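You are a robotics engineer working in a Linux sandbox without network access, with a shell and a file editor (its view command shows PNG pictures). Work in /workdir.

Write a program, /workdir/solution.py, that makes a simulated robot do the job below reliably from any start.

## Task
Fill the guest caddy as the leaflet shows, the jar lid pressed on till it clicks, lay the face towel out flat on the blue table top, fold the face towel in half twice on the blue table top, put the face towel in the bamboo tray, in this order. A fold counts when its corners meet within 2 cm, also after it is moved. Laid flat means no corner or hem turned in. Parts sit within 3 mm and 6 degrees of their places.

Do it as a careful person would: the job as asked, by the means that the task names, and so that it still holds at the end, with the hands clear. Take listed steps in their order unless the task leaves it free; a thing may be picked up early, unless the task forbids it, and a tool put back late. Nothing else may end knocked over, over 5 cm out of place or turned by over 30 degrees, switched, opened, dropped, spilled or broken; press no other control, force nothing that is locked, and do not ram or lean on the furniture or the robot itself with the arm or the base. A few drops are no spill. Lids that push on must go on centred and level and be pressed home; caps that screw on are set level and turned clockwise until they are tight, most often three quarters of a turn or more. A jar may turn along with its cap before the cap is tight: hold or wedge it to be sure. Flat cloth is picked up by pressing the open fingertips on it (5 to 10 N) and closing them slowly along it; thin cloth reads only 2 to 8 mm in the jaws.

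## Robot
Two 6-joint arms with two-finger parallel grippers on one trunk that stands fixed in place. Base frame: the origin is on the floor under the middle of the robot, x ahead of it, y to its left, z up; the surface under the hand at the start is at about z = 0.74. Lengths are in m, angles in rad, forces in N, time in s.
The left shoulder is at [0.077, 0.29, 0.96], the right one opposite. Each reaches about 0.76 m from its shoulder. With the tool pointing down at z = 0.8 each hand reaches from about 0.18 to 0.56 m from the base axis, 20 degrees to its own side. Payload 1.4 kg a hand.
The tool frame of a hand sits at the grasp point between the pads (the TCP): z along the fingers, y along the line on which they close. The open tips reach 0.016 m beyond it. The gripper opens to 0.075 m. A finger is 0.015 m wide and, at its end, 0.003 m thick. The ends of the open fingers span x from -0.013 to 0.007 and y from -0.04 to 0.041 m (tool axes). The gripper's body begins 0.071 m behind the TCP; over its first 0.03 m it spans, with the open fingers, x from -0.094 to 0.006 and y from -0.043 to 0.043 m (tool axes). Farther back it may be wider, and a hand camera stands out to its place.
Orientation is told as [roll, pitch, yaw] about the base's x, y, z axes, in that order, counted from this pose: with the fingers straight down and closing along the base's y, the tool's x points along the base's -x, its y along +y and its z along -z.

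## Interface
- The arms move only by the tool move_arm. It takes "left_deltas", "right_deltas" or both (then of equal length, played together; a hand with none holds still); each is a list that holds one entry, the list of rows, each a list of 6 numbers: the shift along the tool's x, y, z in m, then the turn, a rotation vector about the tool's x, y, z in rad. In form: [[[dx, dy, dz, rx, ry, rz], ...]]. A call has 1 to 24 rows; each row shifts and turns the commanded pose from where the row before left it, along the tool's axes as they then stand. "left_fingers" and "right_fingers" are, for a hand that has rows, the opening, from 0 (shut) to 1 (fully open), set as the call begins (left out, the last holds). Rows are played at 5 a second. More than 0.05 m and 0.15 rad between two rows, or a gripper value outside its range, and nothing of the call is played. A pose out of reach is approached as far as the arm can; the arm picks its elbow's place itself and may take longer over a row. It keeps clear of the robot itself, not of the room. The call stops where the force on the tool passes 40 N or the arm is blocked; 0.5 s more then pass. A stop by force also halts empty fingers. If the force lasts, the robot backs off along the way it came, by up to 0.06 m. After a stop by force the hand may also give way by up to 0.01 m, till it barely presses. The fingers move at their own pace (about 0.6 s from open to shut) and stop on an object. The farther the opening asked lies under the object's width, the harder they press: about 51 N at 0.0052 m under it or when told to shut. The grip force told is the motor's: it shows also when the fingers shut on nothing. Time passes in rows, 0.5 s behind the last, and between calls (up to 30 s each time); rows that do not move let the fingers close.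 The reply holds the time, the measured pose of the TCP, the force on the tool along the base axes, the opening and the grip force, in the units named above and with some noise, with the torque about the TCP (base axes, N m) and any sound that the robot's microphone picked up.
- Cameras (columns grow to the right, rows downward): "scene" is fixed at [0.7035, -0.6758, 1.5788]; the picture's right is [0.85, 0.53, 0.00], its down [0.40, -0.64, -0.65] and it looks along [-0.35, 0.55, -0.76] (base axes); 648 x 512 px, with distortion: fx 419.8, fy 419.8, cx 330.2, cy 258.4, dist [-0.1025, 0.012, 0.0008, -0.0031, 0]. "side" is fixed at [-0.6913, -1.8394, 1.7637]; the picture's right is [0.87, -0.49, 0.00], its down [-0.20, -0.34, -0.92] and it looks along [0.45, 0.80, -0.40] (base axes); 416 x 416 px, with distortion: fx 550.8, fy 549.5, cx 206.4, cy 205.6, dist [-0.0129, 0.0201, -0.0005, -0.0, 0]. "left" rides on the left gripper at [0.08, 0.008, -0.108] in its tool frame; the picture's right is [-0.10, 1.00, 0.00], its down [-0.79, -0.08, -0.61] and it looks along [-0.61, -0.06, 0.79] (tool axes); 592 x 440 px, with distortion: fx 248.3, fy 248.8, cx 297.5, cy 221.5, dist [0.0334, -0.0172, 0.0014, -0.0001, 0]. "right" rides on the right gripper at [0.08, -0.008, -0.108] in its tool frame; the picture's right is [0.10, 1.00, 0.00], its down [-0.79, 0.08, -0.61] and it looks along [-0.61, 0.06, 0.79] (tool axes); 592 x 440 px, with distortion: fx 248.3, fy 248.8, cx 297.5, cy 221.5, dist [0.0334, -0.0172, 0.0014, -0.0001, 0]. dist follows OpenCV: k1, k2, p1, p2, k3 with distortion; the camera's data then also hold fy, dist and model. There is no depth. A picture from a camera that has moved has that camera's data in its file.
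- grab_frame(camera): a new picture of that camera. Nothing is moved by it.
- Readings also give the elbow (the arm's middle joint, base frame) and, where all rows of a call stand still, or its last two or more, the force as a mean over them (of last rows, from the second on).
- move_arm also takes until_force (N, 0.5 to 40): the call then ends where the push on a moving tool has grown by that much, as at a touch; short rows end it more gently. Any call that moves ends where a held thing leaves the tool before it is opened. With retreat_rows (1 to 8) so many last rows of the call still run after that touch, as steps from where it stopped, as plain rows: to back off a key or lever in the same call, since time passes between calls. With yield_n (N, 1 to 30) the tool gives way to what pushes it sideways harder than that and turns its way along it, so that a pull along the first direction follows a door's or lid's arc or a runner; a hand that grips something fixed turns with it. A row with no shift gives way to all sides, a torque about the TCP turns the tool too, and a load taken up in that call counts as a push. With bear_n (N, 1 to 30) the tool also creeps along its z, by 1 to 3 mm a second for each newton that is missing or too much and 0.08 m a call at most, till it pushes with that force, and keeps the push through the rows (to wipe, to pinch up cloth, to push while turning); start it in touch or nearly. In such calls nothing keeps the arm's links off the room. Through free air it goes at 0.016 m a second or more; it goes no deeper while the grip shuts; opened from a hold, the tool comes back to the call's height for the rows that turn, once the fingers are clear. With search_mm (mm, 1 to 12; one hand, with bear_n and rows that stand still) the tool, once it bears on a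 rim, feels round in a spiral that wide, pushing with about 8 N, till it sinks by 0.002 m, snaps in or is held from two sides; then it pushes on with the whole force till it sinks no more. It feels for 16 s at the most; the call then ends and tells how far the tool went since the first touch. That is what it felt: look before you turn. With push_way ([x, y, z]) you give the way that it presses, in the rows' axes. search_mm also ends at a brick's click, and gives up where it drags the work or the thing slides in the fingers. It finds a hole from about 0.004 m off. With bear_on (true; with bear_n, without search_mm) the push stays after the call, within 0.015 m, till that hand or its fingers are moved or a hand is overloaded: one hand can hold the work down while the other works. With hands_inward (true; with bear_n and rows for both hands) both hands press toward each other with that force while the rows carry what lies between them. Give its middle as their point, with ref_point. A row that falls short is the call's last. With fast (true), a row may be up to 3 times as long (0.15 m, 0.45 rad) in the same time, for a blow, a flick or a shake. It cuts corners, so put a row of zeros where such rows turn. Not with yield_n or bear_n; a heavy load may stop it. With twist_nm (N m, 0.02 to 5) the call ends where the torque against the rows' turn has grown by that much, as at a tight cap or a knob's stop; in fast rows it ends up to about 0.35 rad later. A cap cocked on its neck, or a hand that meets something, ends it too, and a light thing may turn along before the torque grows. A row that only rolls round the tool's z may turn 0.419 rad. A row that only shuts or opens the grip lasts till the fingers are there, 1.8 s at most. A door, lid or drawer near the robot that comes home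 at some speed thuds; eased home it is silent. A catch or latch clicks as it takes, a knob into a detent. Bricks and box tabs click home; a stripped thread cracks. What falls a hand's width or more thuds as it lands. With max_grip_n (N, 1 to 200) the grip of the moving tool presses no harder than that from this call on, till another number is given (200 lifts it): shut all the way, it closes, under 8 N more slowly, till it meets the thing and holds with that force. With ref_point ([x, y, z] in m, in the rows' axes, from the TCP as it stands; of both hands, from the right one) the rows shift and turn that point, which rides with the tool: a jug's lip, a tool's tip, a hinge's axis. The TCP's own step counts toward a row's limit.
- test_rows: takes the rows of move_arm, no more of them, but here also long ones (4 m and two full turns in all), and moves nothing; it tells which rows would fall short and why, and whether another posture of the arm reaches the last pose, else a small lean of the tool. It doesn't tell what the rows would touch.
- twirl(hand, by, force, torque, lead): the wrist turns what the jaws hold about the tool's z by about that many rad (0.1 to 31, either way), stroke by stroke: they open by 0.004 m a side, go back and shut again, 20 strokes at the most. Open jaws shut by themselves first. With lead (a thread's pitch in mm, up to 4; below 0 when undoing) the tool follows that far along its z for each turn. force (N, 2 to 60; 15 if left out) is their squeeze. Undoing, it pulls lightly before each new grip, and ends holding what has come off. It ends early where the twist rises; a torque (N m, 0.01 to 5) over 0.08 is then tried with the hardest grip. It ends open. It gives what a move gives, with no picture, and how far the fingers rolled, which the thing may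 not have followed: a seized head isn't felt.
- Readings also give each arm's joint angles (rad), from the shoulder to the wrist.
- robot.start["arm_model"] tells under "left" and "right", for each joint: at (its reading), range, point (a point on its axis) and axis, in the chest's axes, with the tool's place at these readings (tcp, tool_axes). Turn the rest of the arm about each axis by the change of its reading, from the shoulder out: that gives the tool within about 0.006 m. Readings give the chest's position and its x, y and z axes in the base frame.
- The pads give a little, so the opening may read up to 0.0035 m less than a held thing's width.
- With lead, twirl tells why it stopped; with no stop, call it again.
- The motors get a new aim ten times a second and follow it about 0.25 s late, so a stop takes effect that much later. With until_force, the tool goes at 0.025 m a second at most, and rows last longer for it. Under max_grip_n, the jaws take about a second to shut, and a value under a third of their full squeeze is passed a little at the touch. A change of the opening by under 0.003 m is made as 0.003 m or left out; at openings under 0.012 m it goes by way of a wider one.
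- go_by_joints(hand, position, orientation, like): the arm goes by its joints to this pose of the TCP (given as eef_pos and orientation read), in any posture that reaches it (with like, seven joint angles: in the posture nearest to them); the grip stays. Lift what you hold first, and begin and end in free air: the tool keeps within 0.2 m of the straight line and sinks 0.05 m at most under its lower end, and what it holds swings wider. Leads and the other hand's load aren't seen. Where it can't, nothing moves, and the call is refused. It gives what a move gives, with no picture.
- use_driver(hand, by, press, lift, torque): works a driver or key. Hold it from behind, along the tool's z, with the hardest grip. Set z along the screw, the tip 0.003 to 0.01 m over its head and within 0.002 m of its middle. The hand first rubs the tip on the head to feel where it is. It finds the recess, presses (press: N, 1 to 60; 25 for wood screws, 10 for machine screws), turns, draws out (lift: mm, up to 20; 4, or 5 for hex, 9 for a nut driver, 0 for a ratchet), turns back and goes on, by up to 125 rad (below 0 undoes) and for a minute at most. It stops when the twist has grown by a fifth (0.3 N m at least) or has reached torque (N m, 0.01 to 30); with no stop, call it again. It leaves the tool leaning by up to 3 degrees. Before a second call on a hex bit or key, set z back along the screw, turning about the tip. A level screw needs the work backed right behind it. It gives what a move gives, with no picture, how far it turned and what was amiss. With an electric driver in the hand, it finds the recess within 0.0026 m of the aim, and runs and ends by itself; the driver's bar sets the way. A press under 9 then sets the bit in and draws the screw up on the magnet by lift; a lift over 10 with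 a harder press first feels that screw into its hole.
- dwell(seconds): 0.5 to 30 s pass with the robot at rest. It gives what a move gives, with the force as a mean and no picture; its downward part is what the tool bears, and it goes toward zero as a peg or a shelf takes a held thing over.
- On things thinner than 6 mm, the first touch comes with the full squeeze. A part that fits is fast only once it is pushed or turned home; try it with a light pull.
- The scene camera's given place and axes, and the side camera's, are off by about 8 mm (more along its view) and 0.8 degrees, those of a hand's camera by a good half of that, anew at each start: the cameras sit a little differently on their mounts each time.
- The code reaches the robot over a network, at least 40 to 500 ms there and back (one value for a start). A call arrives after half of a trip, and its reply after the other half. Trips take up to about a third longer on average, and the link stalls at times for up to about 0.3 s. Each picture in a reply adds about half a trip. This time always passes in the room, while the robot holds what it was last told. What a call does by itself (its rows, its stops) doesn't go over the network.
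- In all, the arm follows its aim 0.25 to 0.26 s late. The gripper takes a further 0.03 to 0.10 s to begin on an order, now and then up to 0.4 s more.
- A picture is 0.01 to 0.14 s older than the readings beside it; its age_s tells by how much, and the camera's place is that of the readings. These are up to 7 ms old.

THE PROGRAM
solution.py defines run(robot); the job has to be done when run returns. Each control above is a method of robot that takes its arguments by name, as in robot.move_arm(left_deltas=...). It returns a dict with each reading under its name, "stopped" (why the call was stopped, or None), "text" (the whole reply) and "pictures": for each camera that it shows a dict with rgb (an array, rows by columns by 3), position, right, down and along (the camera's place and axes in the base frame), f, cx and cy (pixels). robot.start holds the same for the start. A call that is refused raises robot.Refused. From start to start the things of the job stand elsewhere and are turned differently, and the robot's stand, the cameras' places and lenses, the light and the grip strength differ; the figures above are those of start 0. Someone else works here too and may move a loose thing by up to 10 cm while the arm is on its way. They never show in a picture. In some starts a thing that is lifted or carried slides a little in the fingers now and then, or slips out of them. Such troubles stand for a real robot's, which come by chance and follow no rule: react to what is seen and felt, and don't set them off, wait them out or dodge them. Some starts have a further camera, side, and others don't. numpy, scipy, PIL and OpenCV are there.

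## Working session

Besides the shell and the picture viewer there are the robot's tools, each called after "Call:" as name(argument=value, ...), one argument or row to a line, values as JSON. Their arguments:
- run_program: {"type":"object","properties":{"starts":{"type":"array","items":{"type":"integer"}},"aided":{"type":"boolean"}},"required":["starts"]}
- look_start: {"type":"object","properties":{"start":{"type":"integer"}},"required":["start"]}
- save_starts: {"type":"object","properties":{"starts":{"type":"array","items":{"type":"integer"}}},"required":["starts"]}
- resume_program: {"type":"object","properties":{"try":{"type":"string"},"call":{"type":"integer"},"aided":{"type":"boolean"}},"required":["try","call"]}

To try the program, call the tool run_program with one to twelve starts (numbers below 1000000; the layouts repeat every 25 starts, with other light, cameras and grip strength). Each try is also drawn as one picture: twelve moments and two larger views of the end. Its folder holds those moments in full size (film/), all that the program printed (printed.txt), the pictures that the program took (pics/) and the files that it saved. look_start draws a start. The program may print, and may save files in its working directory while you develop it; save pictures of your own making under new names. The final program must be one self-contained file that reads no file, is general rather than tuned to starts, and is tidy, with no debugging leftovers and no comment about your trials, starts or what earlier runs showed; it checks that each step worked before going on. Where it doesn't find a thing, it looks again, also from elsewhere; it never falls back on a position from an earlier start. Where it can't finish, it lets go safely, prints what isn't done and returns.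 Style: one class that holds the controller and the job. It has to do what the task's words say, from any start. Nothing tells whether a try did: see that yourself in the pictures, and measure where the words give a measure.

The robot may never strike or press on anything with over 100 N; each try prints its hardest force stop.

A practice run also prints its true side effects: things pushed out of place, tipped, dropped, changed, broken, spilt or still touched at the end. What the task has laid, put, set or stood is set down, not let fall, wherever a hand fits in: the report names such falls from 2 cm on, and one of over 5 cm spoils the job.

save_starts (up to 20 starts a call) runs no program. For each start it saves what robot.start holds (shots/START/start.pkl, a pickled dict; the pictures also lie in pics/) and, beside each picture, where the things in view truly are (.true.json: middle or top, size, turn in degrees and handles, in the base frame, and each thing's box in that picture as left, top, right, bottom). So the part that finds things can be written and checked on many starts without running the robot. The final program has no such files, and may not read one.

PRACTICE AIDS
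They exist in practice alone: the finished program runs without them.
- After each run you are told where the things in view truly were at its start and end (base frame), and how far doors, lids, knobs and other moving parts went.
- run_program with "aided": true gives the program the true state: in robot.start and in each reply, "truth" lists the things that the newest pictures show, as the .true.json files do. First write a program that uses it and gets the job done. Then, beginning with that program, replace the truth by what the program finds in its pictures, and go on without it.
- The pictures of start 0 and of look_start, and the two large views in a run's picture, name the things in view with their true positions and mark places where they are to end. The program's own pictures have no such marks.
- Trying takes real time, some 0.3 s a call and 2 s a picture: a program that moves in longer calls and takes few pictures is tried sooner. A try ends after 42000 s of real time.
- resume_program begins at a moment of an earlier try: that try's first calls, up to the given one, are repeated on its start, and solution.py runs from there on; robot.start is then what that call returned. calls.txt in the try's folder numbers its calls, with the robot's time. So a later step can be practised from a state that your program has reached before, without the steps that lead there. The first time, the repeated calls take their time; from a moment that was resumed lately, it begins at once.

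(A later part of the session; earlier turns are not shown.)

```bash
cd /workdir && cat > dev/t_arms.py <<'EOF'
from lib import *
import re
o,arms=pickle.load(open('/workdir/runs/023_start1/probe.pkl','rb'))
rows=[]
for k,(qs,t) in enumerate(o):
    if qs is None: continue
    op=.075 if k<110 else 0.0
    first=[int(m.group(1))-4 for m in re.finditer(r'\(row (\d+): the arm would meet the other arm',t)]
    other=[m.group(1) for m in re.finditer(r'\(row \d+: ([^;]*)',t) if 'other arm' not in m.group(1)]
    n=len(qs['left'])
    if other or (first and min(first)<0): continue
    rows.append((qs,min(first) if first else None,op,n))
print(len(rows),sum(r[1] is not None for r in rows))
def near(qs,i,op):
    P=[]
    for h in HANDS:
        p,ax,j,_=forward(arms[h],qs[h][i]); links=resampled(j[1:],.025,closed=False)[0]; pts=hand_points(p,ax,op)
        P.append((np.vstack([links,pts]),np.repeat([.057,.01],[len(links),len(pts)]),p,ax))
    d=cdist(P[0][0],P[1][0])-P[0][1][:,None]-P[1][1]; a,b=np.unravel_index(d.argmin(),d.shape)
    return d.min(),[(((x[0][k]-x[2])@x[3]*1000).round().astype(int).tolist(),x[1][k]) for x,k in zip(P,(a,b))]
if __name__=='__main__':
    hit=sorted([(*near(qs,i,op),op) for qs,i,op,n in rows if i is not None],key=lambda x:-x[0])
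    print('hit gaps',np.round([1000*h[0] for h in hit]).astype(int).tolist())
    for h in hit[:14]: print(round(h[0]*1000),h[1],h[2])
    free=sorted([(*near(qs,(n if i is None else i)-1,op),op) for qs,i,op,n in rows if i!=0],key=lambda x:x[0])
    print('free gaps',np.round([1000*h[0] for h in free]).astype(int).tolist())
    for h in free[:8]: print(round(h[0]*1000),h[1],h[2])
    a=arms['left']; print(((a.points-a.tcp)@a.tool).round(3))
EOF
python dev/t_arms.py
```

```text
220 64
hit gaps [8, 7, 7, 6, 5, 5, 3, 0, -2, -2, -3, -4, -5, -6, -9, -9, -10, -11, -11, -11, -14, -15, -15, -16, -16, -17, -17, -17, -17, -18, -18, -18, -18, -18, -18, -18, -18, -18, -18, -19, -19, -19, -19, -20, -20, -20, -24, -26, -27, -29, -31, -31, -32, -34, -35, -35, -38, -38, -42, -42, -46, -49, -51, -63]
8 [([-54, 32, -177], np.float64(0.057)), ([-9, -15, -245], np.float64(0.057))] 0.0
7 [([-42, 11, -141], np.float64(0.057)), ([-64, -27, -177], np.float64(0.057))] 0.0
7 [([-64, 27, -177], np.float64(0.057)), ([-51, -29, -158], np.float64(0.057))] 0.075
6 [([-94, 46, -100], np.float64(0.01)), ([-94, 15, -60], np.float64(0.01))] 0.075
5 [([-94, 72, -60], np.float64(0.01)), ([-94, -73, -60], np.float64(0.01))] 0.075
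5 [([-94, -46, -60], np.float64(0.01)), ([-94, 0, -100], np.float64(0.01))] 0.0
3 [([-94, -46, -100], np.float64(0.01)), ([74, 30, -112], np.float64(0.01))] 0.0
0 [([-94, -46, -60], np.float64(0.01)), ([-94, -46, -87], np.float64(0.01))] 0.0
-2 [([-74, 5, -158], np.float64(0.057)), ([-66, 73, -45], np.float64(0.01))] 0.075
-2 [([-70, 16, -158], np.float64(0.057)), ([-94, -15, -60], np.float64(0.01))] 0.075
-3 [([-78, 1, -175], np.float64(0.057)), ([-94, -73, -60], np.float64(0.01))] 0.075
-4 [([-69, 23, -177], np.float64(0.057)), ([-76, 32, -196], np.float64(0.01))] 0.0
-5 [([113, -30, -114], np.float64(0.01)), ([-60, -26, -158], np.float64(0.057))] 0.075
-6 [([-94, 38, -60], np.float64(0.01)), ([78, 30, -141], np.float64(0.01))] 0.075
free gaps [-105, -104, -103, -100, -98, -97, -96, -96, -95, -94, -91, -89, -85, -84, -84, -83, -83, -83, -79, -77, -77, -75, -75, -75, -74, -73, -73, -73, -72, -72, -71, -71, -69, -68, -66, -64, -64, -63, -63, -62, -61, -60, -60, -60, -59, -59, -58, -57, -56, -56, -55, -54, -53, -53, -53, -53, -52, -50, -49, -48, -48, -48, -47, -46, -46, -45, -45, -43, -42, -42, -42, -42, -41, -41, -41, -41, -41, -39, -39, -39, -38, -38, -38, -37, -37, -36, -36, -36, -35, -35, -35, -34, -34, -34, -33, -33, -33, -32, -32, -31, -31, -31, -31, -30, -30, -29, -29, -29, -29, -28, -28, -27, -26, -26, -26, -25, -25, -25, -25, -23, -23, -23, -23, -22, -22, -21, -20, -20, -20, -19, -19, -19, -19, -19, -19, -19, -19, -19, -19, -19, -19, -19, -19, -19, -19, -19, -19, -18, -18, -18, -18, -18, -18, -18, -18, -18, -18, -18, -18, -18, -18, -18, -17, -17, -17, -17, -17, -17, -17, -17, -17, -17, -17, -17, -17, -16, -16, -16, -16, -16, -16, -16, -16, -14, -14, -11, -11, -9, -9, -8, -8, -7, -7, -7, -6, -5, -4, -4, -3, 0, 2, 2, 4, 4, 6, 6, 7, 10, 11, 12, 13, 13, 16, 20, 21, 22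, 22, 23, 24, 24]
-105 [([-54, 0, -222], np.float64(0.057)), ([-53, -5, -222], np.float64(0.057))] 0.0
-104 [([-56, 0, -141], np.float64(0.057)), ([-74, -6, -158], np.float64(0.057))] 0.0
-103 [([-66, 3, -200], np.float64(0.057)), ([-61, -29, -177], np.float64(0.057))] 0.0
-100 [([-61, 8, -219], np.float64(0.057)), ([-44, -10, -222], np.float64(0.057))] 0.075
-98 [([-47, -11, -141], np.float64(0.057)), ([-74, -5, -158], np.float64(0.057))] 0.0
-97 [([-2, -35, -235], np.float64(0.057)), ([-35, 26, -247], np.float64(0.057))] 0.075
-96 [([-24, 22, -235], np.float64(0.057)), ([-56, -19, -239], np.float64(0.057))] 0.0
-96 [([-41, 30, -158], np.float64(0.057)), ([-63, 23, -158], np.float64(0.057))] 0.075
[[ 0.25  0.18  0.04]
 [ 0.23  0.17 -0.  ]
 [ 0.17  0.13 -0.26]
 [-0.04 -0.   -0.24]
 [-0.08 -0.02 -0.17]
 [-0.04  0.   -0.13]]
```

```bash
cd /workdir && python - <<'EOF'
s=open('dev/xr.py').read()
s=s.replace("c[0], c[3], inset, bias)","c[0], c[3], inset, bias, pitch=0.3)").replace("c[1], c[2], inset, bias)","c[1], c[2], inset, bias, pitch=0.3)")
open('dev/xr.py','w').write(s)
EOF
python dev/rs.py 015_start1 121 x7.py 'ARGS=dict(bias=0.005);ARGS2=dict(roll=0.85,low=0.025)' && echo built
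```

```text
built
```

Call:
resume_program(
  try="015_start1",
  call=121,
  aided=true,
)

```text
start 1: the program ran to its end; ended at 313 s after 75 calls; force stops 0; side effects: none; picture: runs/024_start1/film.png
truly, at the start (base frame, m): tooth mug middle [0.414, 0.314, 0.782], turned -97.0 degrees; balm jar middle [0.301, 0.327, 0.767], turned -106.0 degrees; soap dish middle [0.385, 0.088, 0.753], turned -152.0 degrees; lotion bottle middle [0.445, 0.168, 0.784], turned -90.0 degrees; guest soap middle [0.39, 0.394, 0.751], turned -112.0 degrees; jar lid middle [0.341, 0.194, 0.747], turned -49.0 degrees; face towel middle [0.511, -0.2, 0.762], its own corners [[0.58, -0.107, 0.743], [0.553, -0.245, 0.743], [0.546, -0.296, 0.744], [0.394, -0.121, 0.749]], 31% lying open; blue table top top [0.63, -0.12, 0.74], turned -90.0 degrees; bamboo tray top [0.455, -0.47, 0.745], turned -90.0 degrees; guest caddy middle [0.53, 0.19, 0.751], turned -90.0 degrees; bamboo tray middle [0.455, -0.47, 0.751], turned -90.0 degrees
truly, at the end (base frame, m): tooth mug middle [0.414, 0.314, 0.782], turned -97.0 degrees; balm jar middle [0.301, 0.327, 0.767], turned -106.0 degrees; soap dish middle [0.385, 0.088, 0.753], turned -152.0 degrees; lotion bottle middle [0.445, 0.168, 0.784], turned -90.0 degrees; guest soap middle [0.39, 0.394, 0.751], turned -112.0 degrees; jar lid middle [0.341, 0.194, 0.747], turned -49.0 degrees; face towel middle [0.434, -0.12, 0.757], its own corners [[0.513, -0.079, 0.749], [0.508, -0.068, 0.75], [0.499, -0.028, 0.75], [0.493, -0.062, 0.759]], 26% lying open; blue table top top [0.63, -0.12, 0.74], turned -90.0 degrees; bamboo tray top [0.455, -0.47, 0.745], turned -90.0 degrees; bamboo tray middle [0.455, -0.47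, 0.751], turned -90.0 degrees; guest caddy middle [0.53, 0.19, 0.751], turned -90.0 degrees
```

```bash
cd /workdir; grep -v 'near \(left\|right\)\|settle\|grip' runs/024_start1/log.txt | cut -c1-220
```

```text
[122 0] flat [[577, 4, 743], [577, -293, 743], [291, -284, 743], [287, 0, 743]] open 1.0 near [290, 286, 284, 284] wide 412 [74.9, 74.5] []
[133 235] down {'left': [0, -2, 1], 'right': [-1, 0, 1]}
[135 237] pinched [[557, 5, 743], [557, -291, 743], [309, -293, 743], [303, 0, 743]] open 0.9 near [254, 248, 248, 254] wide 388 [3.9, 3.9] [[434, -36, 745], [431, -264, 745]]
[143 244] hang [[445, -1, 771], [436, -293, 778], [434, -298, 784], [429, -6, 770]] open 0.12 near [17, 5, 5, 17] wide 297 [3.5, 3.5] []
[146 248] landing [[506, 1, 748], [509, -288, 743], [500, -296, 745], [497, -1, 743]] open 0.26 near [9, 12, 12, 9] wide 297 [3.5, 3.5] []
[148 252] laid [[491, 2, 750], [487, -294, 743], [476, -298, 743], [485, 0, 744]] open 0.51 near [6, 12, 12, 6] wide 300 [3.5, 3.5] [[360, -37, 757], [357, -261, 756]]
[148 252] {'left': [0.64, -0.23, -0.73], 'right': [0.63, 0.22, -0.74]}
[151 256] free [[491, 2, 749], [488, -294, 743], [477, -298, 743], [485, 0, 744]] open 0.51 near [6, 12, 12, 6] wide 300 [19.9, 19.5] []
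[170 274] HALF open 0.51 top 0.773 [[491, 2, 749], [488, -294, 743], [477, -298, 743], [485, 0, 744]] sides [296.1, 11.7, 298.1, 8.1] jaws [74.9, 74.9]
[170 274]    seen False 1.0 area 0.0422 ([[351.5, 0.4], [354.5, -294.6], [498.5, -299.6], [496.7, -2.7]], 'sides', [295.0, 144.2, 296.9, 145.3], 'missing', [10.1, 8.2, 11.8, 4.1], 'misfit', 9.0)
[178 289] down {'right': [-2, 1, 3]}
[180 292] pinched [[487, -13, 749], [491, -277, 743], [481, -282, 743], [482, -15, 743]] open 0.44 near [5, 11, 11, 5] wide 269 [74.9, 5.5] [[426, -131, 747]]
[184 297] hang [[511, -93, 806], [509, -124, 769], [507, -127, 754], [490, -110, 787]] open 0.13 near [27, 4, 4, 24] wide 34 [74.9, 5.5] []
[187 302] landing [[509, -16, 759], [503, -32, 753], [500, 16, 743], [486, 3, 761]] open 0.18 near [17, 17, 19, 19] wide 48 [74.9, 5.1] []
[189 305] laid [[511, -77, 750], [505, -70, 751], [499, -32, 759], [491, -63, 763]] open 0.25 near [9, 9, 32, 16] wide 47 [74.9, 5.1] [[430, -182, 764]]
[189 305] {'right': [-0.01, 0.75, -0.66]}
[192 309] free [[513, -79, 749], [508, -68, 750], [499, -28, 750], [493, -62, 759]] open 0.26 near [12, 12, 35, 16] wide 53 [74.9, 19.9] []
[196 312] end [[513, -79, 749], [508, -68, 750], [499, -28, 750], [493, -62, 759]] open 0.26 near [12, 12, 35, 16] wide 53 [74.9, 74.9] []
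```

```bash
cd /workdir && grep 'near right' runs/024_start1/log.txt | tail -2; python dev/t_sc.py 4 320 024_1:151 024_1:170 024_1:180 024_1:181:right 024_1:184 024_1:187 024_1:192 024_1:193:right
```

```text
[173 282] near right [351, 26] [0, 25]
[173 282] near right [354, -295] [0, 0]
```

View /workdir/view/a.png

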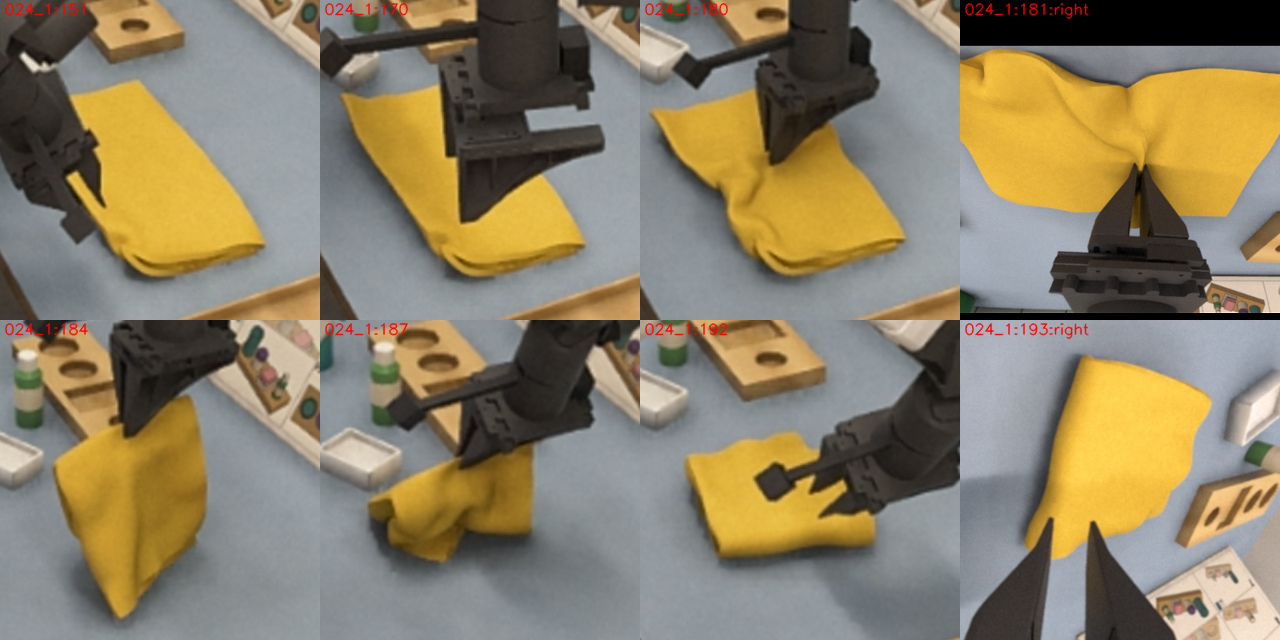

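```bash
cd /workdir && cat >> dev/xr.py <<'EOF'
def flip2(J, opening=0.042, press=6.0, inset=0.015, bias=0.0, height=0.09, roll0=0.0, roll=0.85, low=0.025, short=0.025, back=0.02, pitch=None):
    t = tw(J); hem = t[:, :2]; far = hem[:, 0].mean() > J.robot.thing('face towel')['centre'][0]
    L, R = hem[hem[:, 1].argsort()[2:]].mean(0), hem[hem[:, 1].argsort()[:2]].mean(0)
    way = unit(R - L); inw = turned_left(way) * (-1 if far else 1)
    a = L + (0.072 + bias) * inw; b = R + (0.072 + bias) * inw
    J.park('left')
    s = J.spot('right', Record(xy=a), at(a + inset * way, CLOTH), heading(turned_left(way)))
    if pitch is not None: s.pitch = pitch
    s.roll = roll0; spots = {'right': s}
    J.travel({'right': J.aloft('right', [at(s.tip[:2], CLOTH + 0.06)], [(s.yaw, s.pitch)])[0]}, opening)
    ridge_pinch(J, spots, opening, press)
    put = Record(yaw=s.yaw, pitch=0.0, roll=roll); mid = Record(yaw=s.yaw, pitch=0.0, roll=roll / 2)
    line = arc(J.tip('right'), at(b - short * way, TABLE + low), height)
    J.carry({'right': line[1:7]}, spots, spots, 0.012); snap(J, 'up')
    J.carry({'right': line[7:14]}, spots, {'right': mid}, 0.012); snap(J, 'top')
    J.carry({'right': line[14:21]}, {'right': mid}, {'right': put}, 0.012); snap(J, 'over')
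    J.carry({'right': line[21:]}, {'right': put}, {'right': put}, 0.012); snap(J, 'laid'); J.look('right')
    J.grip({'right': 0.02}, rows=2)
    J.carry({'right': [line[-1] + at(back * way, 0.012), line[-1] + at(2 * back * way, 0.06)]}, {'right': put}, {'right': mid}, 0.012)
    snap(J, 'free'); J.look('right')
EOF
cat > dev/x8.py <<'EOF'
def main(robot):
    J = resumed(robot); rel(J, 'half')
    flip2(J, **ARGS)
    J.park('right'); J.look('right'); snap(J, 'end')
run = tapped(main)
EOF
python -c "
import sys; sys.path.insert(0,'dev')
from lib import *
print(sorted(states('024_start1')))"; sed -n 150,162p runs/024_start1/calls.txt
```

```text
[124, 128, 136, 140, 152, 156, 158, 163, 166, 173, 181, 193, 195]
150 255.9 s move_arm
151 256.1 s grab_frame
152 256.4 s grab_frame
153 256.7 s grab_frame
154 257.1 s grab_frame
155 257.4 s grab_frame
156 257.7 s grab_frame
157 262.0 s move_arm
158 262.2 s grab_frame
159 262.5 s grab_frame
160 262.8 s grab_frame
161 263.1 s grab_frame
162 266.9 s move_arm
```

```bash
cd /workdir && python dev/rs.py 024_start1 157 x8.py 'ARGS={}' && echo built
```

```text
built
```

Call:
resume_program(
  try="024_start1",
  call=157,
  aided=true,
)

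```text
start 1: the program ran to its end; ended at 294 s after 28 calls; force stops 0; side effects: none; picture: runs/025_start1/film.png
truly, at the start (base frame, m): tooth mug middle [0.414, 0.314, 0.782], turned -97.0 degrees; balm jar middle [0.301, 0.327, 0.767], turned -106.0 degrees; soap dish middle [0.385, 0.088, 0.753], turned -152.0 degrees; lotion bottle middle [0.445, 0.168, 0.784], turned -90.0 degrees; guest soap middle [0.39, 0.394, 0.751], turned -112.0 degrees; jar lid middle [0.341, 0.194, 0.747], turned -49.0 degrees; face towel middle [0.511, -0.2, 0.762], its own corners [[0.58, -0.107, 0.743], [0.553, -0.245, 0.743], [0.546, -0.296, 0.744], [0.394, -0.121, 0.749]], 31% lying open; blue table top top [0.63, -0.12, 0.74], turned -90.0 degrees; bamboo tray top [0.455, -0.47, 0.745], turned -90.0 degrees; guest caddy middle [0.53, 0.19, 0.751], turned -90.0 degrees; bamboo tray middle [0.455, -0.47, 0.751], turned -90.0 degrees
truly, at the end (base frame, m): tooth mug middle [0.414, 0.314, 0.782], turned -97.0 degrees; balm jar middle [0.301, 0.327, 0.767], turned -106.0 degrees; soap dish middle [0.385, 0.088, 0.753], turned -152.0 degrees; lotion bottle middle [0.445, 0.168, 0.784], turned -90.0 degrees; guest soap middle [0.39, 0.394, 0.751], turned -112.0 degrees; jar lid middle [0.341, 0.194, 0.747], turned -49.0 degrees; face towel middle [0.422, -0.197, 0.753], its own corners [[0.467, -0.283, 0.755], [0.491, -0.28, 0.744], [0.48, -0.284, 0.743], [0.51, -0.125, 0.744]], 31% lying open; blue table top top [0.63, -0.12, 0.74], turned -90.0 degrees; bamboo tray top [0.455, -0.47, 0.745], turned -90.0 degrees; bamboo tray middle [0.455, -0.47, 0.751], turned -90.0 degrees; guest caddy middle [0.53, 0.19, 0.751], turned -90.0 degrees
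```

```bash
cd /workdir; grep -v 'near \(left\|right\)\|settle\|grip' runs/025_start1/log.txt | cut -c1-220; cat > dev/snaps.sh <<'EOF'
#!/bin/bash
# snaps.sh RUN_start [regex] [cols] [size]: scene crops at each logged snapshot
cd /workdir; r=${1/_/_start}
a=$(grep -E "^\[[0-9]+ [0-9]+\] (${2:-pinched|hang|up|top|over|landing|laid|free|end}) \[\[" runs/$r/log.txt | sed -E "s/^\[([0-9]+) .*/$1:\1/")
python dev/t_sc.py ${3:-4} ${4:-300} $a $5
EOF
chmod +x dev/snaps.sh; dev/snaps.sh 025_1 && echo ok
```

```text
[158 0] half [[491, 2, 749], [488, -294, 743], [477, -298, 743], [485, 0, 744]] open 0.51 near [6, 12, 12, 6] wide 300 [74.9, 19.5] []
[165 273] down {'right': [-2, -1, 4]}
[167 275] pinched [[471, 11, 745], [486, -278, 743], [475, -281, 743], [487, 3, 744]] open 0.47 near [18, 11, 11, 18] wide 292 [74.9, 2.7] [[413, -18, 748]]
[171 279] up [[481, -85, 806], [486, -277, 743], [475, -281, 743], [482, 8, 750]] open 0.44 near [93, 12, 12, 93] wide 289 [74.9, 2.7] []
[173 282] top [[462, -162, 805], [486, -277, 743], [475, -281, 743], [503, -37, 761]] open 0.36 near [117, 12, 12, 132] wide 246 [74.9, 2.7] []
[175 284] over [[460, -266, 780], [486, -277, 743], [475, -281, 743], [521, -112, 743]] open 0.32 near [21, 12, 12, 166] wide 175 [74.9, 2.7] []
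[177 286] laid [[461, -280, 756], [491, -280, 744], [480, -284, 743], [509, -144, 743]] open 0.3 near [19, 12, 12, 137] wide 144 [74.9, 2.7] [[409, -269, 765]]
[181 291] free [[467, -283, 755], [491, -280, 744], [480, -284, 743], [510, -125, 744]] open 0.31 near [13, 12, 12, 156] wide 164 [74.9, 19.9] []
[185 294] end [[467, -283, 755], [491, -280, 744], [480, -284, 743], [510, -125, 744]] open 0.31 near [13, 12, 12, 156] wide 164 [74.9, 74.9] []
ok
```

```bash
cd /workdir && cat >> dev/xr.py <<'EOF'
def ridge2(J, opening=0.07, press=6.0, inset=0.072, bias=0.0, pitch=None, grip=50.0, **k):
    t = tw(J); hem = t[:, :2]; far = hem[:, 0].mean() > J.robot.thing('face towel')['centre'][0]
    L, R = hem[hem[:, 1].argsort()[2:]].mean(0), hem[hem[:, 1].argsort()[:2]].mean(0)
    way = unit(R - L); inw = turned_left(way) * (-1 if far else 1)
    a = (L + R) / 2 + inset * inw - bias * way
    J.park('left')
    s = J.spot('right', Record(xy=a), at(a, CLOTH), heading(turned_left(way)))
    if pitch is not None: s.pitch = pitch
    spots = {'right': s}
    J.travel({'right': J.aloft('right', [at(s.tip[:2], CLOTH + 0.06)], [(s.yaw, s.pitch)])[0]}, opening)
    ridge_pinch(J, spots, opening, press, grip)
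    ridge_lay(J, spots, way, 0.05, **k)
    return spots, way
EOF
sed -i 's/flip2(J/ridge2(J/' dev/x8.py; python dev/rs.py 024_start1 157 x8.py 'ARGS=dict(roll=0.85,low=0.02,length=0.125)' && echo built
```

```text
built
```

Call:
resume_program(
  try="024_start1",
  call=157,
  aided=true,
)

```text
start 1: the program ran to its end; ended at 295 s after 24 calls; force stops 0; side effects: none; picture: runs/026_start1/film.png
truly, at the start (base frame, m): tooth mug middle [0.414, 0.314, 0.782], turned -97.0 degrees; balm jar middle [0.301, 0.327, 0.767], turned -106.0 degrees; soap dish middle [0.385, 0.088, 0.753], turned -152.0 degrees; lotion bottle middle [0.445, 0.168, 0.784], turned -90.0 degrees; guest soap middle [0.39, 0.394, 0.751], turned -112.0 degrees; jar lid middle [0.341, 0.194, 0.747], turned -49.0 degrees; face towel middle [0.511, -0.2, 0.762], its own corners [[0.58, -0.107, 0.743], [0.553, -0.245, 0.743], [0.546, -0.296, 0.744], [0.394, -0.121, 0.749]], 31% lying open; blue table top top [0.63, -0.12, 0.74], turned -90.0 degrees; bamboo tray top [0.455, -0.47, 0.745], turned -90.0 degrees; guest caddy middle [0.53, 0.19, 0.751], turned -90.0 degrees; bamboo tray middle [0.455, -0.47, 0.751], turned -90.0 degrees
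truly, at the end (base frame, m): tooth mug middle [0.414, 0.314, 0.782], turned -97.0 degrees; balm jar middle [0.301, 0.327, 0.767], turned -106.0 degrees; soap dish middle [0.385, 0.088, 0.753], turned -152.0 degrees; lotion bottle middle [0.445, 0.168, 0.784], turned -90.0 degrees; guest soap middle [0.39, 0.394, 0.751], turned -112.0 degrees; jar lid middle [0.341, 0.194, 0.747], turned -49.0 degrees; face towel middle [0.42, -0.207, 0.753], its own corners [[0.49, -0.145, 0.757], [0.498, -0.166, 0.755], [0.484, -0.123, 0.743], [0.457, -0.119, 0.755]], 30% lying open; blue table top top [0.63, -0.12, 0.74], turned -90.0 degrees; bamboo tray top [0.455, -0.47, 0.745], turned -90.0 degrees; bamboo tray middle [0.455, -0.47, 0.751], turned -90.0 degrees; guest caddy middle [0.53, 0.19, 0.751], turned -90.0 degrees
```

```bash
cd /workdir; grep -v 'near \(left\|right\)\|settle\|grip' runs/026_start1/log.txt | cut -c1-220; dev/snaps.sh 026_1 '' 3 340
```

```text
[158 0] half [[491, 2, 749], [488, -294, 743], [477, -298, 743], [485, 0, 744]] open 0.51 near [6, 12, 12, 6] wide 300 [74.9, 19.5] []
[163 271] down {'right': [-1, 1, 3]}
[165 274] pinched [[485, -24, 749], [485, -276, 743], [474, -279, 743], [481, -25, 744]] open 0.41 near [4, 11, 11, 4] wide 255 [74.9, 12.5] [[412, -146, 747]]
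[169 279] hang [[481, -144, 773], [495, -172, 772], [481, -173, 755], [453, -135, 754]] open 0.1 near [29, 14, 14, 29] wide 56 [74.9, 11.3] []
[172 284] landing [[485, -16, 743], [497, -71, 755], [482, -51, 743], [455, -2, 743]] open 0.2 near [33, 25, 25, 33] wide 81 [74.9, 11.3] []
[174 287] laid [[488, -77, 757], [496, -109, 756], [485, -63, 743], [456, -56, 755]] open 0.26 near [14, 33, 14, 30] wide 66 [74.9, 11.7] [[412, -195, 762]]
[174 287] {'right': [0.01, 0.75, -0.66]}
[177 291] free [[489, -139, 756], [497, -167, 756], [484, -123, 743], [457, -118, 755]] open 0.23 near [17, 29, 17, 27] wide 63 [74.9, 19.9] []
[181 294] end [[490, -145, 757], [498, -166, 755], [484, -123, 743], [457, -119, 755]] open 0.3 near [22, 22, 23, 27] wide 62 [74.9, 74.9] []
```

View /workdir/view/a.png

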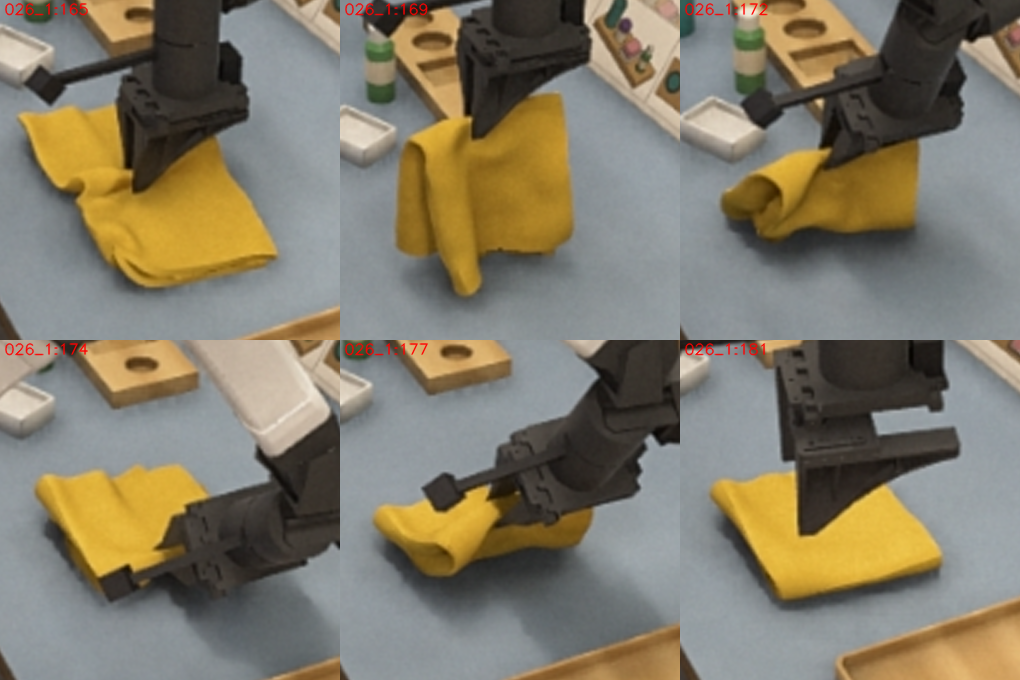

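```bash
cd /workdir && python - <<'EOF'
s=open('dev/xr.py').read()
s=s[:s.index('def fold1(')]
s=s.replace('''def attitude(''','''_ta = tool_axes
def tool_axes(yaw=0.0, pitch=0.0, roll=0.0):
    return yawed(yaw) @ rot([roll, 0.0, 0.0]) @ rot([0.0, -pitch, 0.0]) @ DOWN
def attitude(''')
s=s.replace('''    s = J.spot(hand, a, at((a.xy + b.xy) / 2 + inset * inward + bias * along, CLOTH), heading(inward) + turn)
    if pitch is not None: s.pitch = pitch
''','''    tip = at((a.xy + b.xy) / 2 + inset * inward + bias * along, CLOTH); f = J.bearing(hand, tip)
    s = Record(tip=tip, yaw=f + wrap(heading(inward) + turn - f), pitch=pitch)
''')
s=s.replace("J.grip(dict.fromkeys(spots, 0.02), rows=2)","J.grip(dict.fromkeys(spots, rel_open), rows=2)").replace("back=0.02)","back=0.02, rel_open=0.03)")
s+='''
def foldZ(J, sq, opening=0.042, press=6.0, inset=0.02, bias=0.0, shift=0.05, **k):
    c = corners_of(sq)
    spots = {'left': ridge_spot(J, 'left', c[0], c[1], inset, bias, pitch=0.3), 'right': ridge_spot(J, 'right', c[3], c[2], inset, bias, np.pi, pitch=0.2)}
    ridge_sight(J, spots, opening); ridge_pinch(J, spots, opening, press)
    ridge_lay(J, spots, unit(sq[0] - sq[1]), shift, **k)
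def foldT(J, q, opening=0.045, press=6.0, inset=0.017, bias=0.0, shift=0.05, pitch=0.62, **k):
    c = corners_of(q)
    spots = {'left': ridge_spot(J, 'left', c[0], c[3], inset, bias, pitch=pitch), 'right': ridge_spot(J, 'right', c[1], c[2], inset, bias, pitch=pitch)}
    ridge_sight(J, spots, opening); ridge_pinch(J, spots, opening, press)
    ridge_lay(J, spots, unit(q[0] - q[3]), shift, **k)
'''
open('dev/xr.py','w').write(s)
EOF
cat > dev/x7.py <<'EOF'
def main(robot):
    J = resumed(robot); sq = square_of(rel(J, 'flat'))
    foldZ(J, sq, **ARGS)
    J.park('left'); J.look('left')
    cl, _ = seen(J, 'HALF', np.array([sq[0], sq[3], (sq[0] + sq[1]) / 2, (sq[2] + sq[3]) / 2])); q = quadrangle(cl).corners
    foldT(J, q, **ARGS2)
    J.park(*HANDS); J.look('right'); snap(J, 'end')
run = tapped(main)
EOF
python dev/rs.py 015_start1 121 x7.py 'ARGS=dict(bias=0.007,roll=0.35,low=0.014);ARGS2=dict(roll=0.5,low=0.025,bias=0.008,length=0.13)' && echo built
```

```text
built
```

Call:
resume_program(
  try="015_start1",
  call=121,
  aided=true,
)

```text
start 1: the program ran to its end; ended at 228 s after 3 calls; force stops 0; side effects: none; picture: runs/027_start1/film.png
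truly, at the start (base frame, m): tooth mug middle [0.414, 0.314, 0.782], turned -97.0 degrees; balm jar middle [0.301, 0.327, 0.767], turned -106.0 degrees; soap dish middle [0.385, 0.088, 0.753], turned -152.0 degrees; lotion bottle middle [0.445, 0.168, 0.784], turned -90.0 degrees; guest soap middle [0.39, 0.394, 0.751], turned -112.0 degrees; jar lid middle [0.341, 0.194, 0.747], turned -49.0 degrees; face towel middle [0.511, -0.2, 0.762], its own corners [[0.58, -0.107, 0.743], [0.553, -0.245, 0.743], [0.546, -0.296, 0.744], [0.394, -0.121, 0.749]], 31% lying open; blue table top top [0.63, -0.12, 0.74], turned -90.0 degrees; bamboo tray top [0.455, -0.47, 0.745], turned -90.0 degrees; guest caddy middle [0.53, 0.19, 0.751], turned -90.0 degrees; bamboo tray middle [0.455, -0.47, 0.751], turned -90.0 degrees
truly, at the end (base frame, m): tooth mug middle [0.414, 0.314, 0.782], turned -97.0 degrees; balm jar middle [0.301, 0.327, 0.767], turned -106.0 degrees; soap dish middle [0.385, 0.088, 0.753], turned -152.0 degrees; lotion bottle middle [0.445, 0.168, 0.784], turned -90.0 degrees; guest soap middle [0.39, 0.394, 0.751], turned -112.0 degrees; jar lid middle [0.341, 0.194, 0.747], turned -49.0 degrees; face towel middle [0.435, -0.143, 0.743], its own corners [[0.577, 0.004, 0.743], [0.577, -0.293, 0.743], [0.291, -0.284, 0.743], [0.287, 0.0, 0.743]], 100% lying open; blue table top top [0.63, -0.12, 0.74], turned -90.0 degrees; bamboo tray top [0.455, -0.47, 0.745], turned -90.0 degrees; leaflet middle [0.778, 0.103, 0.873], turned -85.0 degrees; bamboo tray middle [0.455, -0.47, 0.751], turned -90.0 degrees; guest caddy middle [0.53, 0.19, 0.751], turned -90.0 degrees
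idge_pinch(J, spots, opening, press)
    ~~~~~~~~~~~^^^^^^^^^^^^^^^^^^^
  File "solution.py", line 1895, in ridge_sight
    J.travel({h: J.aloft(h, [at(s.tip[:2], CLOTH + 0.06)], [(s.yaw, s.pitch)])[0] for h, s in spots.items()}, opening)
    ~~~~~~~~^^^^^^^^^^^^^^^^^^^^^^^^^^^^^^^^^^^^^^^^^^^^^^^^^^^^^^^^^^^^^^^^^^^^^^^^^^^^^^^^^^^^^^^^^^^^^^^^^^^^^^^^^^
  File "solution.py", line 1800, in g
    try: r = f(self, *a, **k)
             ~^^^^^^^^^^^^^^^
  File "solution.py", line 1215, in travel
    raise Trouble(stop)
<run_path>.Trouble: left hand out of reach, approached as far as the arm can
```

```bash
cd /workdir; grep -v 'settle\|grip' runs/027_start1/log.txt | cut -c1-200; dev/snaps.sh 027_1 '' 4 300
```

```text
[122 0] flat [[577, 4, 743], [577, -293, 743], [291, -284, 743], [287, 0, 743]] open 1.0 near [290, 286, 284, 284] wide 412 [74.9, 74.5] []
[123 227] TEXT right hand out of reach, approached as far as the arm can: row 19 (row 19: the arm would meet the other arm; short by 0.006 m and 0.035 rad)
[124 228] TEXT left hand out of reach, approached as far as the arm can: row 1 (row 1: the arm would meet the other arm; short by 0.017 m and 0.017 rad)
[124 228] TEXT right hand out of reach, approached as far as the arm can: row 1 (row 1: the arm would meet the other arm; short by 0.011 m and 0.052 rad)
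[124 228] TROUBLE in travel left hand out of reach, approached as far as the arm can
[124 228] Traceback (most recent call last):
  File "solution.py", line 1776, in run
    main(tap)
    ~~~~^^^^^
  File "solution.py", line 1945, in main
    foldZ(J, sq, **ARGS)
    ~~~~~^^^^^^^^^^^^^^^
  File "solution.py", line 1930, in foldZ
    ridge_sight(J, spots, opening); ridge_pinch(J, spots, opening, press)
    ~~~~~~~~~~~^^^^^^^^^^^^^^^^^^^
  File "solution.py", line 1895, in ridge_sight
    J.travel({h: J.aloft(h, [at(s.tip[:2], CLOTH + 0.06)], [(s.yaw, s.pitch)])[0] for h, s in spots.items()}, opening)
    ~~~~~~~~^^^^^^^^^^^^^^^^^^^^^^^^^^^^^^^^^^^^^^^^^^^^^^^^^^^^^^^^^^^^^^^^^^^^^^^^^^^^^^^^^^^^^^^^^^^^^^^^^^^^^^^^^^
  File "solution.py", line 1800, in g
    try: r = f(self, *a, **k)
             ~^^^^^^^^^^^^^^^
  File "solution.py", line 1215, in travel
    raise Trouble(stop)
<run_path>.Trouble: left hand out of reach, approached as far as the arm can
Traceback (most recent call last):
  File "/workdir/dev/t_sc.py", line 13, in <module>
    montage(ims,cols,'view/a.png',1.0,None,labs)
    ~~~~~~~^^^^^^^^^^^^^^^^^^^^^^^^^^^^^^^^^^^^^
  File "/workdir/dev/montage.py", line 11, in montage
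    h=max(i.shape[0] for i in ims); w=max(i.shape[1] for i in ims)
ValueError: max() iterable argument is empty
```

```bash
cd /workdir && cat > dev/t_two.py <<'EOF'
from lib import *
D=run_log('015_start1'); J=GuestCaddyJob(Fake(D['start']))
def ta(yaw,pitch,roll): return yawed(yaw) @ rot([roll, 0.0, 0.0]) @ rot([0.0, -pitch, 0.0]) @ DOWN
def best(C,al,d,z=.745,roll=0.0,pitches=(-.3,0,.15,.3,.45,.6,.7)):
    u=yawed(al)[:,1]; opts={}
    for h in HANDS:
        tip=at(C,z)+SIDE[h]*d*u; opts[h]=[]
        for face in (1,-1):
            yaw=heading(-SIDE[h]*u*face)
            for p in pitches:
                pose=tip_at(tip,z,ta(yaw,p,roll*SIDE[h]*face))
                if J.reaches(h,pose,opening=.045) and hand_points(*pose,.045)[:len(HAND_BODY),2].min()>.75: opts[h].append(('in' if face>0 else 'out',p,reach(J.arms[h],*pose)[0]))
    r=[(min(arms_gap(J.arms,dict(left=a[2],right=b[2]),.045),.03)-.01*(abs(a[1])+abs(b[1])),a,b) for a in opts['left'] for b in opts['right']]
    if not r: return 'unreach'+''.join(h[0] for h in HANDS if not opts[h])
    g,a,b=max(r,key=lambda x:x[0]); return '%d %s%.2f/%s%.2f'%(1000*arms_gap(J.arms,dict(left=a[2],right=b[2]),.045),a[0],a[1],b[0],b[1])
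if __name__=='__main__':
  for C in [(.43,-.145),(.36,-.03),(.40,-.08),(.47,-.2)]:
    for d in (.125,.056):
        print(C,d)
        print('   ',' | '.join('%d: %s'%(a,best(C,np.radians(a),d)) for a in (-90,-70,-50,-30,0,30,50,70,90)))
EOF
python dev/t_two.py
```

```text
(0.43, -0.145) 0.125
    -90: unreachl | -70: unreachl | -50: unreachl | -30: unreachl | 0: 45 in0.00/in0.15 | 30: 41 in0.00/in0.15 | 50: 37 in0.15/out0.00 | 70: 20 in0.15/out0.15 | 90: 31 out-0.30/out0.60
(0.43, -0.145) 0.056
    -90: unreachl | -70: unreachl | -50: unreachl | -30: unreachl | 0: 32 in0.60/in0.70 | 30: 17 in0.70/in0.45 | 50: 12 in0.70/out-0.30 | 70: -13 in0.60/out0.00 | 90: -13 in0.60/out0.00
(0.36, -0.03) 0.125
    -90: -41 out0.45/in-0.30 | -70: -43 out0.15/in-0.30 | -50: -1 in0.30/in-0.30 | -30: 42 in0.00/in0.15 | 0: 36 in0.00/in0.15 | 30: 41 in0.00/in0.15 | 50: -14 in-0.30/in0.15 | 70: -43 in-0.30/out0.00 | 90: -36 in-0.30/out0.15
(0.36, -0.03) 0.056
    -90: -49 out0.30/in0.15 | -70: -50 out0.30/in0.15 | -50: 32 in0.60/in0.70 | -30: 32 in0.60/in0.70 | 0: 32 in0.60/in0.70 | 30: 32 in0.60/in0.70 | 50: 17 in0.70/in0.45 | 70: -48 in0.15/out0.30 | 90: -52 in0.15/out0.15
(0.4, -0.08) 0.125
    -90: -29 out0.60/in0.00 | -70: -15 out0.60/in0.00 | -50: 47 in0.00/in0.15 | -30: 43 in0.00/in0.15 | 0: 41 in0.00/in0.15 | 30: 42 in0.00/in0.15 | 50: 37 in0.15/out0.00 | 70: 5 in0.00/out0.15 | 90: -9 in0.00/out0.30
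(0.4, -0.08) 0.056
    -90: -19 out0.45/in0.60 | -70: -17 in0.00/in0.70 | -50: 4 in0.30/in0.70 | -30: 32 in0.60/in0.70 | 0: 32 in0.60/in0.70 | 30: 32 in0.60/in0.70 | 50: 12 in0.70/out-0.30 | 70: -13 in0.60/out0.00 | 90: -13 in0.60/out0.00
(0.47, -0.2) 0.125
    -90: unreachl | -70: unreachl | -50: unreachl | -30: unreachl | 0: 82 in0.45/in0.00 | 30: 55 in0.30/out0.00 | 50: 33 in0.30/out0.15 | 70: 35 in0.45/out0.30 | 90: 19 in0.70/out0.70
(0.47, -0.2) 0.056
    -90: unreachl | -70: unreachl | -50: unreachl | -30: unreachl | 0: 32 in0.70/in0.60 | 30: 12 in0.70/out-0.30 | 50: -13 in0.60/out0.00 | 70: -13 in0.60/out0.00 | 90: unreachl
```

```bash
cd /workdir && python - <<'EOF'
s=open('dev/xr.py').read()
s=s[:s.index('def ridge_lay(')]
s+='''def ridge_lay(J, spots, middle, turn, sign, length=0.135, drag=0.03, low=0.018, high=0.02, roll=0.7, back=0.02, rel_open=0.03, pitches=None):
    """lifts, turns, then lays with the hems trailing; the cloth's middle ends at middle"""
    m0 = np.mean([s.tip[:2] for s in spots.values()], 0); R = yawed(turn)[:2, :2]
    way = sign * R @ unit(-turned_left(spots['left'].tip[:2] - spots['right'].tip[:2]))
    end = {h: middle + 0.07 * way + R @ (s.tip[:2] - m0) for h, s in spots.items()}
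    def over(h, far, z): return at(end[h] - far * way, TABLE + z)
    def rolled(k): return {h: Record(yaw=s.yaw + turn, pitch=pitches[h] if pitches else s.pitch, roll=-k * roll * np.sign(way @ yawed(s.yaw + turn)[:2, 1])) for h, s in spots.items()}
    top = length + high + 0.01
    J.carry({h: [at(s.tip, TABLE + z) for z in (0.06, top)] for h, s in spots.items()}, spots, spots, 0.015, rest=2)
    snap(J, 'hang')
    lines = swung([spots[h].tip for h in HANDS], [over(h, length + drag, 0) for h in HANDS], np.linspace(0, 1, 6))
    J.carry({h: [at(p, TABLE + top) for p in line] for h, line in zip(HANDS, lines)}, spots, rolled(0), 0.015, rest=2)
    steps = [(length + drag - 0.01, length + 0.005), (length - 0.025, length - 0.035)]
    J.carry({h: [over(h, *x) for x in steps] for h in spots}, rolled(0), rolled(0.6), 0.012)
    snap(J, 'landing')
    J.carry({h: [over(h, *x) for x in [(0.05, 0.045), (0.02, low + 0.01), (0.0, low)]] for h in spots}, rolled(0.6), rolled(1), 0.012)
    snap(J, 'laid'); log({h: (J.pose(h)[1][:, 2].round(2).tolist()) for h in spots})
    J.grip(dict.fromkeys(spots, rel_open), rows=2)
    out = {h: at(unit(end[h] - end[OTHER[h]]), 0) for h in spots}
    J.carry({h: [over(h, -back, low + 0.02) + 0.01 * out[h], over(h, -2 * back, 0.08) + 0.03 * out[h]] for h in spots}, rolled(1), rolled(0.5), 0.012)
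    snap(J, 'free')
def foldA(J, sq, middle, turn, sign, opening=0.042, press=6.0, inset=0.02, bias=0.0, **k):
    c = corners_of(sq)
    spots = {'left': ridge_spot(J, 'left', c[0], c[3], inset, -sign * bias, pitch=0.3), 'right': ridge_spot(J, 'right', c[1], c[2], inset, -sign * bias, np.pi, pitch=0.0)}
    ridge_sight(J, spots, opening); ridge_pinch(J, spots, opening, press)
    ridge_lay(J, spots, np.array(middle), turn, sign, **k)
def foldB(J, q, turn, sign, opening=0.045, press=6.0, inset=0.017, bias=0.0, pitch=0.62, **k):
    if norm(q[0] - q[1]) > norm(q[1] - q[2]): q = np.roll(q, -1 if (q[0] - q[1])[0] > 0 else 1, 0)
    if q[0][1] < q[1][1]: q = np.roll(q, 2, 0)
    c = corners_of(q); log('strip', im(q))
    spots = {'left': ridge_spot(J, 'left', c[0], c[3], inset, -sign * bias, pitch=pitch), 'right': ridge_spot(J, 'right', c[1], c[2], inset, -sign * bias, pitch=pitch)}
    ridge_sight(J, spots, opening); ridge_pinch(J, spots, opening, press)
    ridge_lay(J, spots, q.mean(0), turn, sign, **k)
'''
open('dev/xr.py','w').write(s)
EOF
cat > dev/x7.py <<'EOF'
def main(robot):
    J = resumed(robot); sq = square_of(rel(J, 'flat'))
    foldA(J, sq, **ARGS)
    J.park('left'); J.look('left')
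    c = tw(J)[:, :2]; m = np.array(J.robot.thing('face towel')['centre'][:2])
    cl, _ = seen(J, 'HALF', np.vstack([c, 2 * m - c])); q = quadrangle(cl).corners
    foldB(J, q, **ARGS2)
    J.park(*HANDS); J.look('right'); snap(J, 'end')
run = tapped(main)
EOF
python dev/rs.py 015_start1 121 x7.py 'ARGS=dict(middle=(.42,-.115),turn=1.15,sign=1,bias=0.007,roll=0.2,low=0.014);ARGS2=dict(turn=0.35,sign=-1,roll=0.5,low=0.025,bias=0.008,length=0.13)' && echo built
```

```text
built
```

Call:
resume_program(
  try="015_start1",
  call=121,
  aided=true,
)

```text
start 1: the program ran to its end; ended at 253 s after 27 calls; force stops 0; side effects: gs towel is still touched; picture: runs/028_start1/film.png
truly, at the start (base frame, m): tooth mug middle [0.414, 0.314, 0.782], turned -97.0 degrees; balm jar middle [0.301, 0.327, 0.767], turned -106.0 degrees; soap dish middle [0.385, 0.088, 0.753], turned -152.0 degrees; lotion bottle middle [0.445, 0.168, 0.784], turned -90.0 degrees; guest soap middle [0.39, 0.394, 0.751], turned -112.0 degrees; jar lid middle [0.341, 0.194, 0.747], turned -49.0 degrees; face towel middle [0.511, -0.2, 0.762], its own corners [[0.58, -0.107, 0.743], [0.553, -0.245, 0.743], [0.546, -0.296, 0.744], [0.394, -0.121, 0.749]], 31% lying open; blue table top top [0.63, -0.12, 0.74], turned -90.0 degrees; bamboo tray top [0.455, -0.47, 0.745], turned -90.0 degrees; guest caddy middle [0.53, 0.19, 0.751], turned -90.0 degrees; bamboo tray middle [0.455, -0.47, 0.751], turned -90.0 degrees
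truly, at the end (base frame, m): tooth mug middle [0.414, 0.314, 0.782], turned -97.0 degrees; balm jar middle [0.301, 0.327, 0.767], turned -106.0 degrees; soap dish middle [0.385, 0.088, 0.753], turned -152.0 degrees; lotion bottle middle [0.445, 0.168, 0.784], turned -90.0 degrees; guest soap middle [0.39, 0.394, 0.751], turned -112.0 degrees; jar lid middle [0.341, 0.194, 0.747], turned -49.0 degrees; face towel middle [0.381, -0.191, 0.837], its own corners [[0.248, -0.129, 0.762], [0.504, -0.254, 0.782], [0.513, -0.266, 0.792], [0.257, -0.132, 0.777]], 14% lying open; blue table top top [0.63, -0.12, 0.74], turned -90.0 degrees; bamboo tray top [0.455, -0.47, 0.745], turned -90.0 degrees; bamboo tray middle [0.455, -0.47, 0.751], turned -90.0 degrees; guest caddy middle [0.53, 0.19, 0.751], turned -90.0 degrees
e_lay(J, spots, np.array(middle), turn, sign, **k)
    ~~~~~~~~~^^^^^^^^^^^^^^^^^^^^^^^^^^^^^^^^^^^^^^^^^^^^^
  File "solution.py", line 1921, in ridge_lay
    J.carry({h: [at(p, TABLE + top) for p in line] for h, line in zip(HANDS, lines)}, spots, rolled(0), 0.015, rest=2)
    ~~~~~~~^^^^^^^^^^^^^^^^^^^^^^^^^^^^^^^^^^^^^^^^^^^^^^^^^^^^^^^^^^^^^^^^^^^^^^^^^^^^^^^^^^^^^^^^^^^^^^^^^^^^^^^^^^^
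  File "solution.py", line 1606, in carry
    raise Trouble(stop)
<run_path>.Trouble: stopped in row 16 (left hand): the arm was blocked (arm near the other arm); the commanded pose is now the measured one
```

```bash
cd /workdir; grep -v 'settle\|grip\|^  ' runs/028_start1/log.txt | cut -c1-200; dev/snaps.sh 028_1 '' 4 300
```

```text
[122 0] flat [[577, 4, 743], [577, -293, 743], [291, -284, 743], [287, 0, 743]] open 1.0 near [290, 286, 284, 284] wide 412 [74.9, 74.5] []
[128 229] near left [280, -13] [-7, -13]
[128 229] near left [576, -5] [-1, -9]
[129 229] near right [280, -284] [-11, 0]
[129 229] near right [574, -297] [-3, -4]
[137 240] down {'left': [0, -1, 1], 'right': [-2, 1, 0]}
[139 242] pinched [[553, 8, 743], [550, -288, 743], [310, -294, 743], [311, -2, 743]] open 0.85 near [242, 240, 240, 242] wide 388 [3.5, 3.9] [[422, -31, 745], [420, -269, 744]]
[147 249] hang [[420, 4, 765], [449, -281, 784], [434, -294, 789], [419, -6, 777]] open 0.13 near [10, 20, 20, 10] wide 298 [3.5, 3.9] []
[148 253] STOP stopped in row 16 (left hand): the arm was blocked (arm near the other arm); the commanded pose is now the measured one
[148 253] Traceback (most recent call last):
<run_path>.Trouble: stopped in row 16 (left hand): the arm was blocked (arm near the other arm); the commanded pose is now the measured one
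```

```bash
cd /workdir && cat >> dev/xr.py <<'EOF'
def flip2(J, opening=0.045, press=6.0, inset=0.03, across=0.065, height=0.09, roll0=0.0, roll=0.85, low=0.025, short=0.045, back=0.025, pitch=0.0, rel_open=0.035):
    t = tw(J); hem = t[:, :2]; far = hem[:, 0].mean() > J.robot.thing('face towel')['centre'][0]
    L, R = hem[hem[:, 1].argsort()[2:]].mean(0), hem[hem[:, 1].argsort()[:2]].mean(0)
    way = unit(R - L); inw = turned_left(way) * (-1 if far else 1)
    a = L + across * inw; b = R + across * inw
    J.park('left')
    s = Record(tip=at(a + inset * way, CLOTH), yaw=heading(turned_left(way)), pitch=pitch, roll=roll0); spots = {'right': s}
    J.travel({'right': J.aloft('right', [at(s.tip[:2], CLOTH + 0.06)], [(s.yaw, s.pitch)])[0]}, opening)
    ridge_pinch(J, spots, opening, press)
    t = tw(J); R2 = t[t[:, 1].argsort()[:2], :2].mean(0); b = b + R2 - R
    put = Record(yaw=s.yaw, pitch=0.0, roll=roll); mid = Record(yaw=s.yaw, pitch=0.0, roll=roll / 2)
    line = arc(J.tip('right'), at(b - short * way, TABLE + low), height)
    J.carry({'right': line[1:7]}, spots, spots, 0.012); snap(J, 'up')
    J.carry({'right': line[7:14]}, spots, {'right': mid}, 0.012); snap(J, 'top')
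    J.carry({'right': line[14:21]}, {'right': mid}, {'right': put}, 0.012); snap(J, 'over')
    J.carry({'right': line[21:]}, {'right': put}, {'right': put}, 0.012); snap(J, 'laid'); J.look('right')
    J.grip({'right': rel_open}, rows=2)
    J.carry({'right': [line[-1] + at(back * way, 0.015), line[-1] + at(2 * back * way, 0.06)]}, {'right': put}, {'right': mid}, 0.012)
    snap(J, 'free'); J.look('right')
EOF
sed -i 's/ridge2(J/flip2(J/' dev/x8.py; python dev/rs.py 024_start1 157 x8.py 'ARGS={}' && echo built
```

```text
built
```

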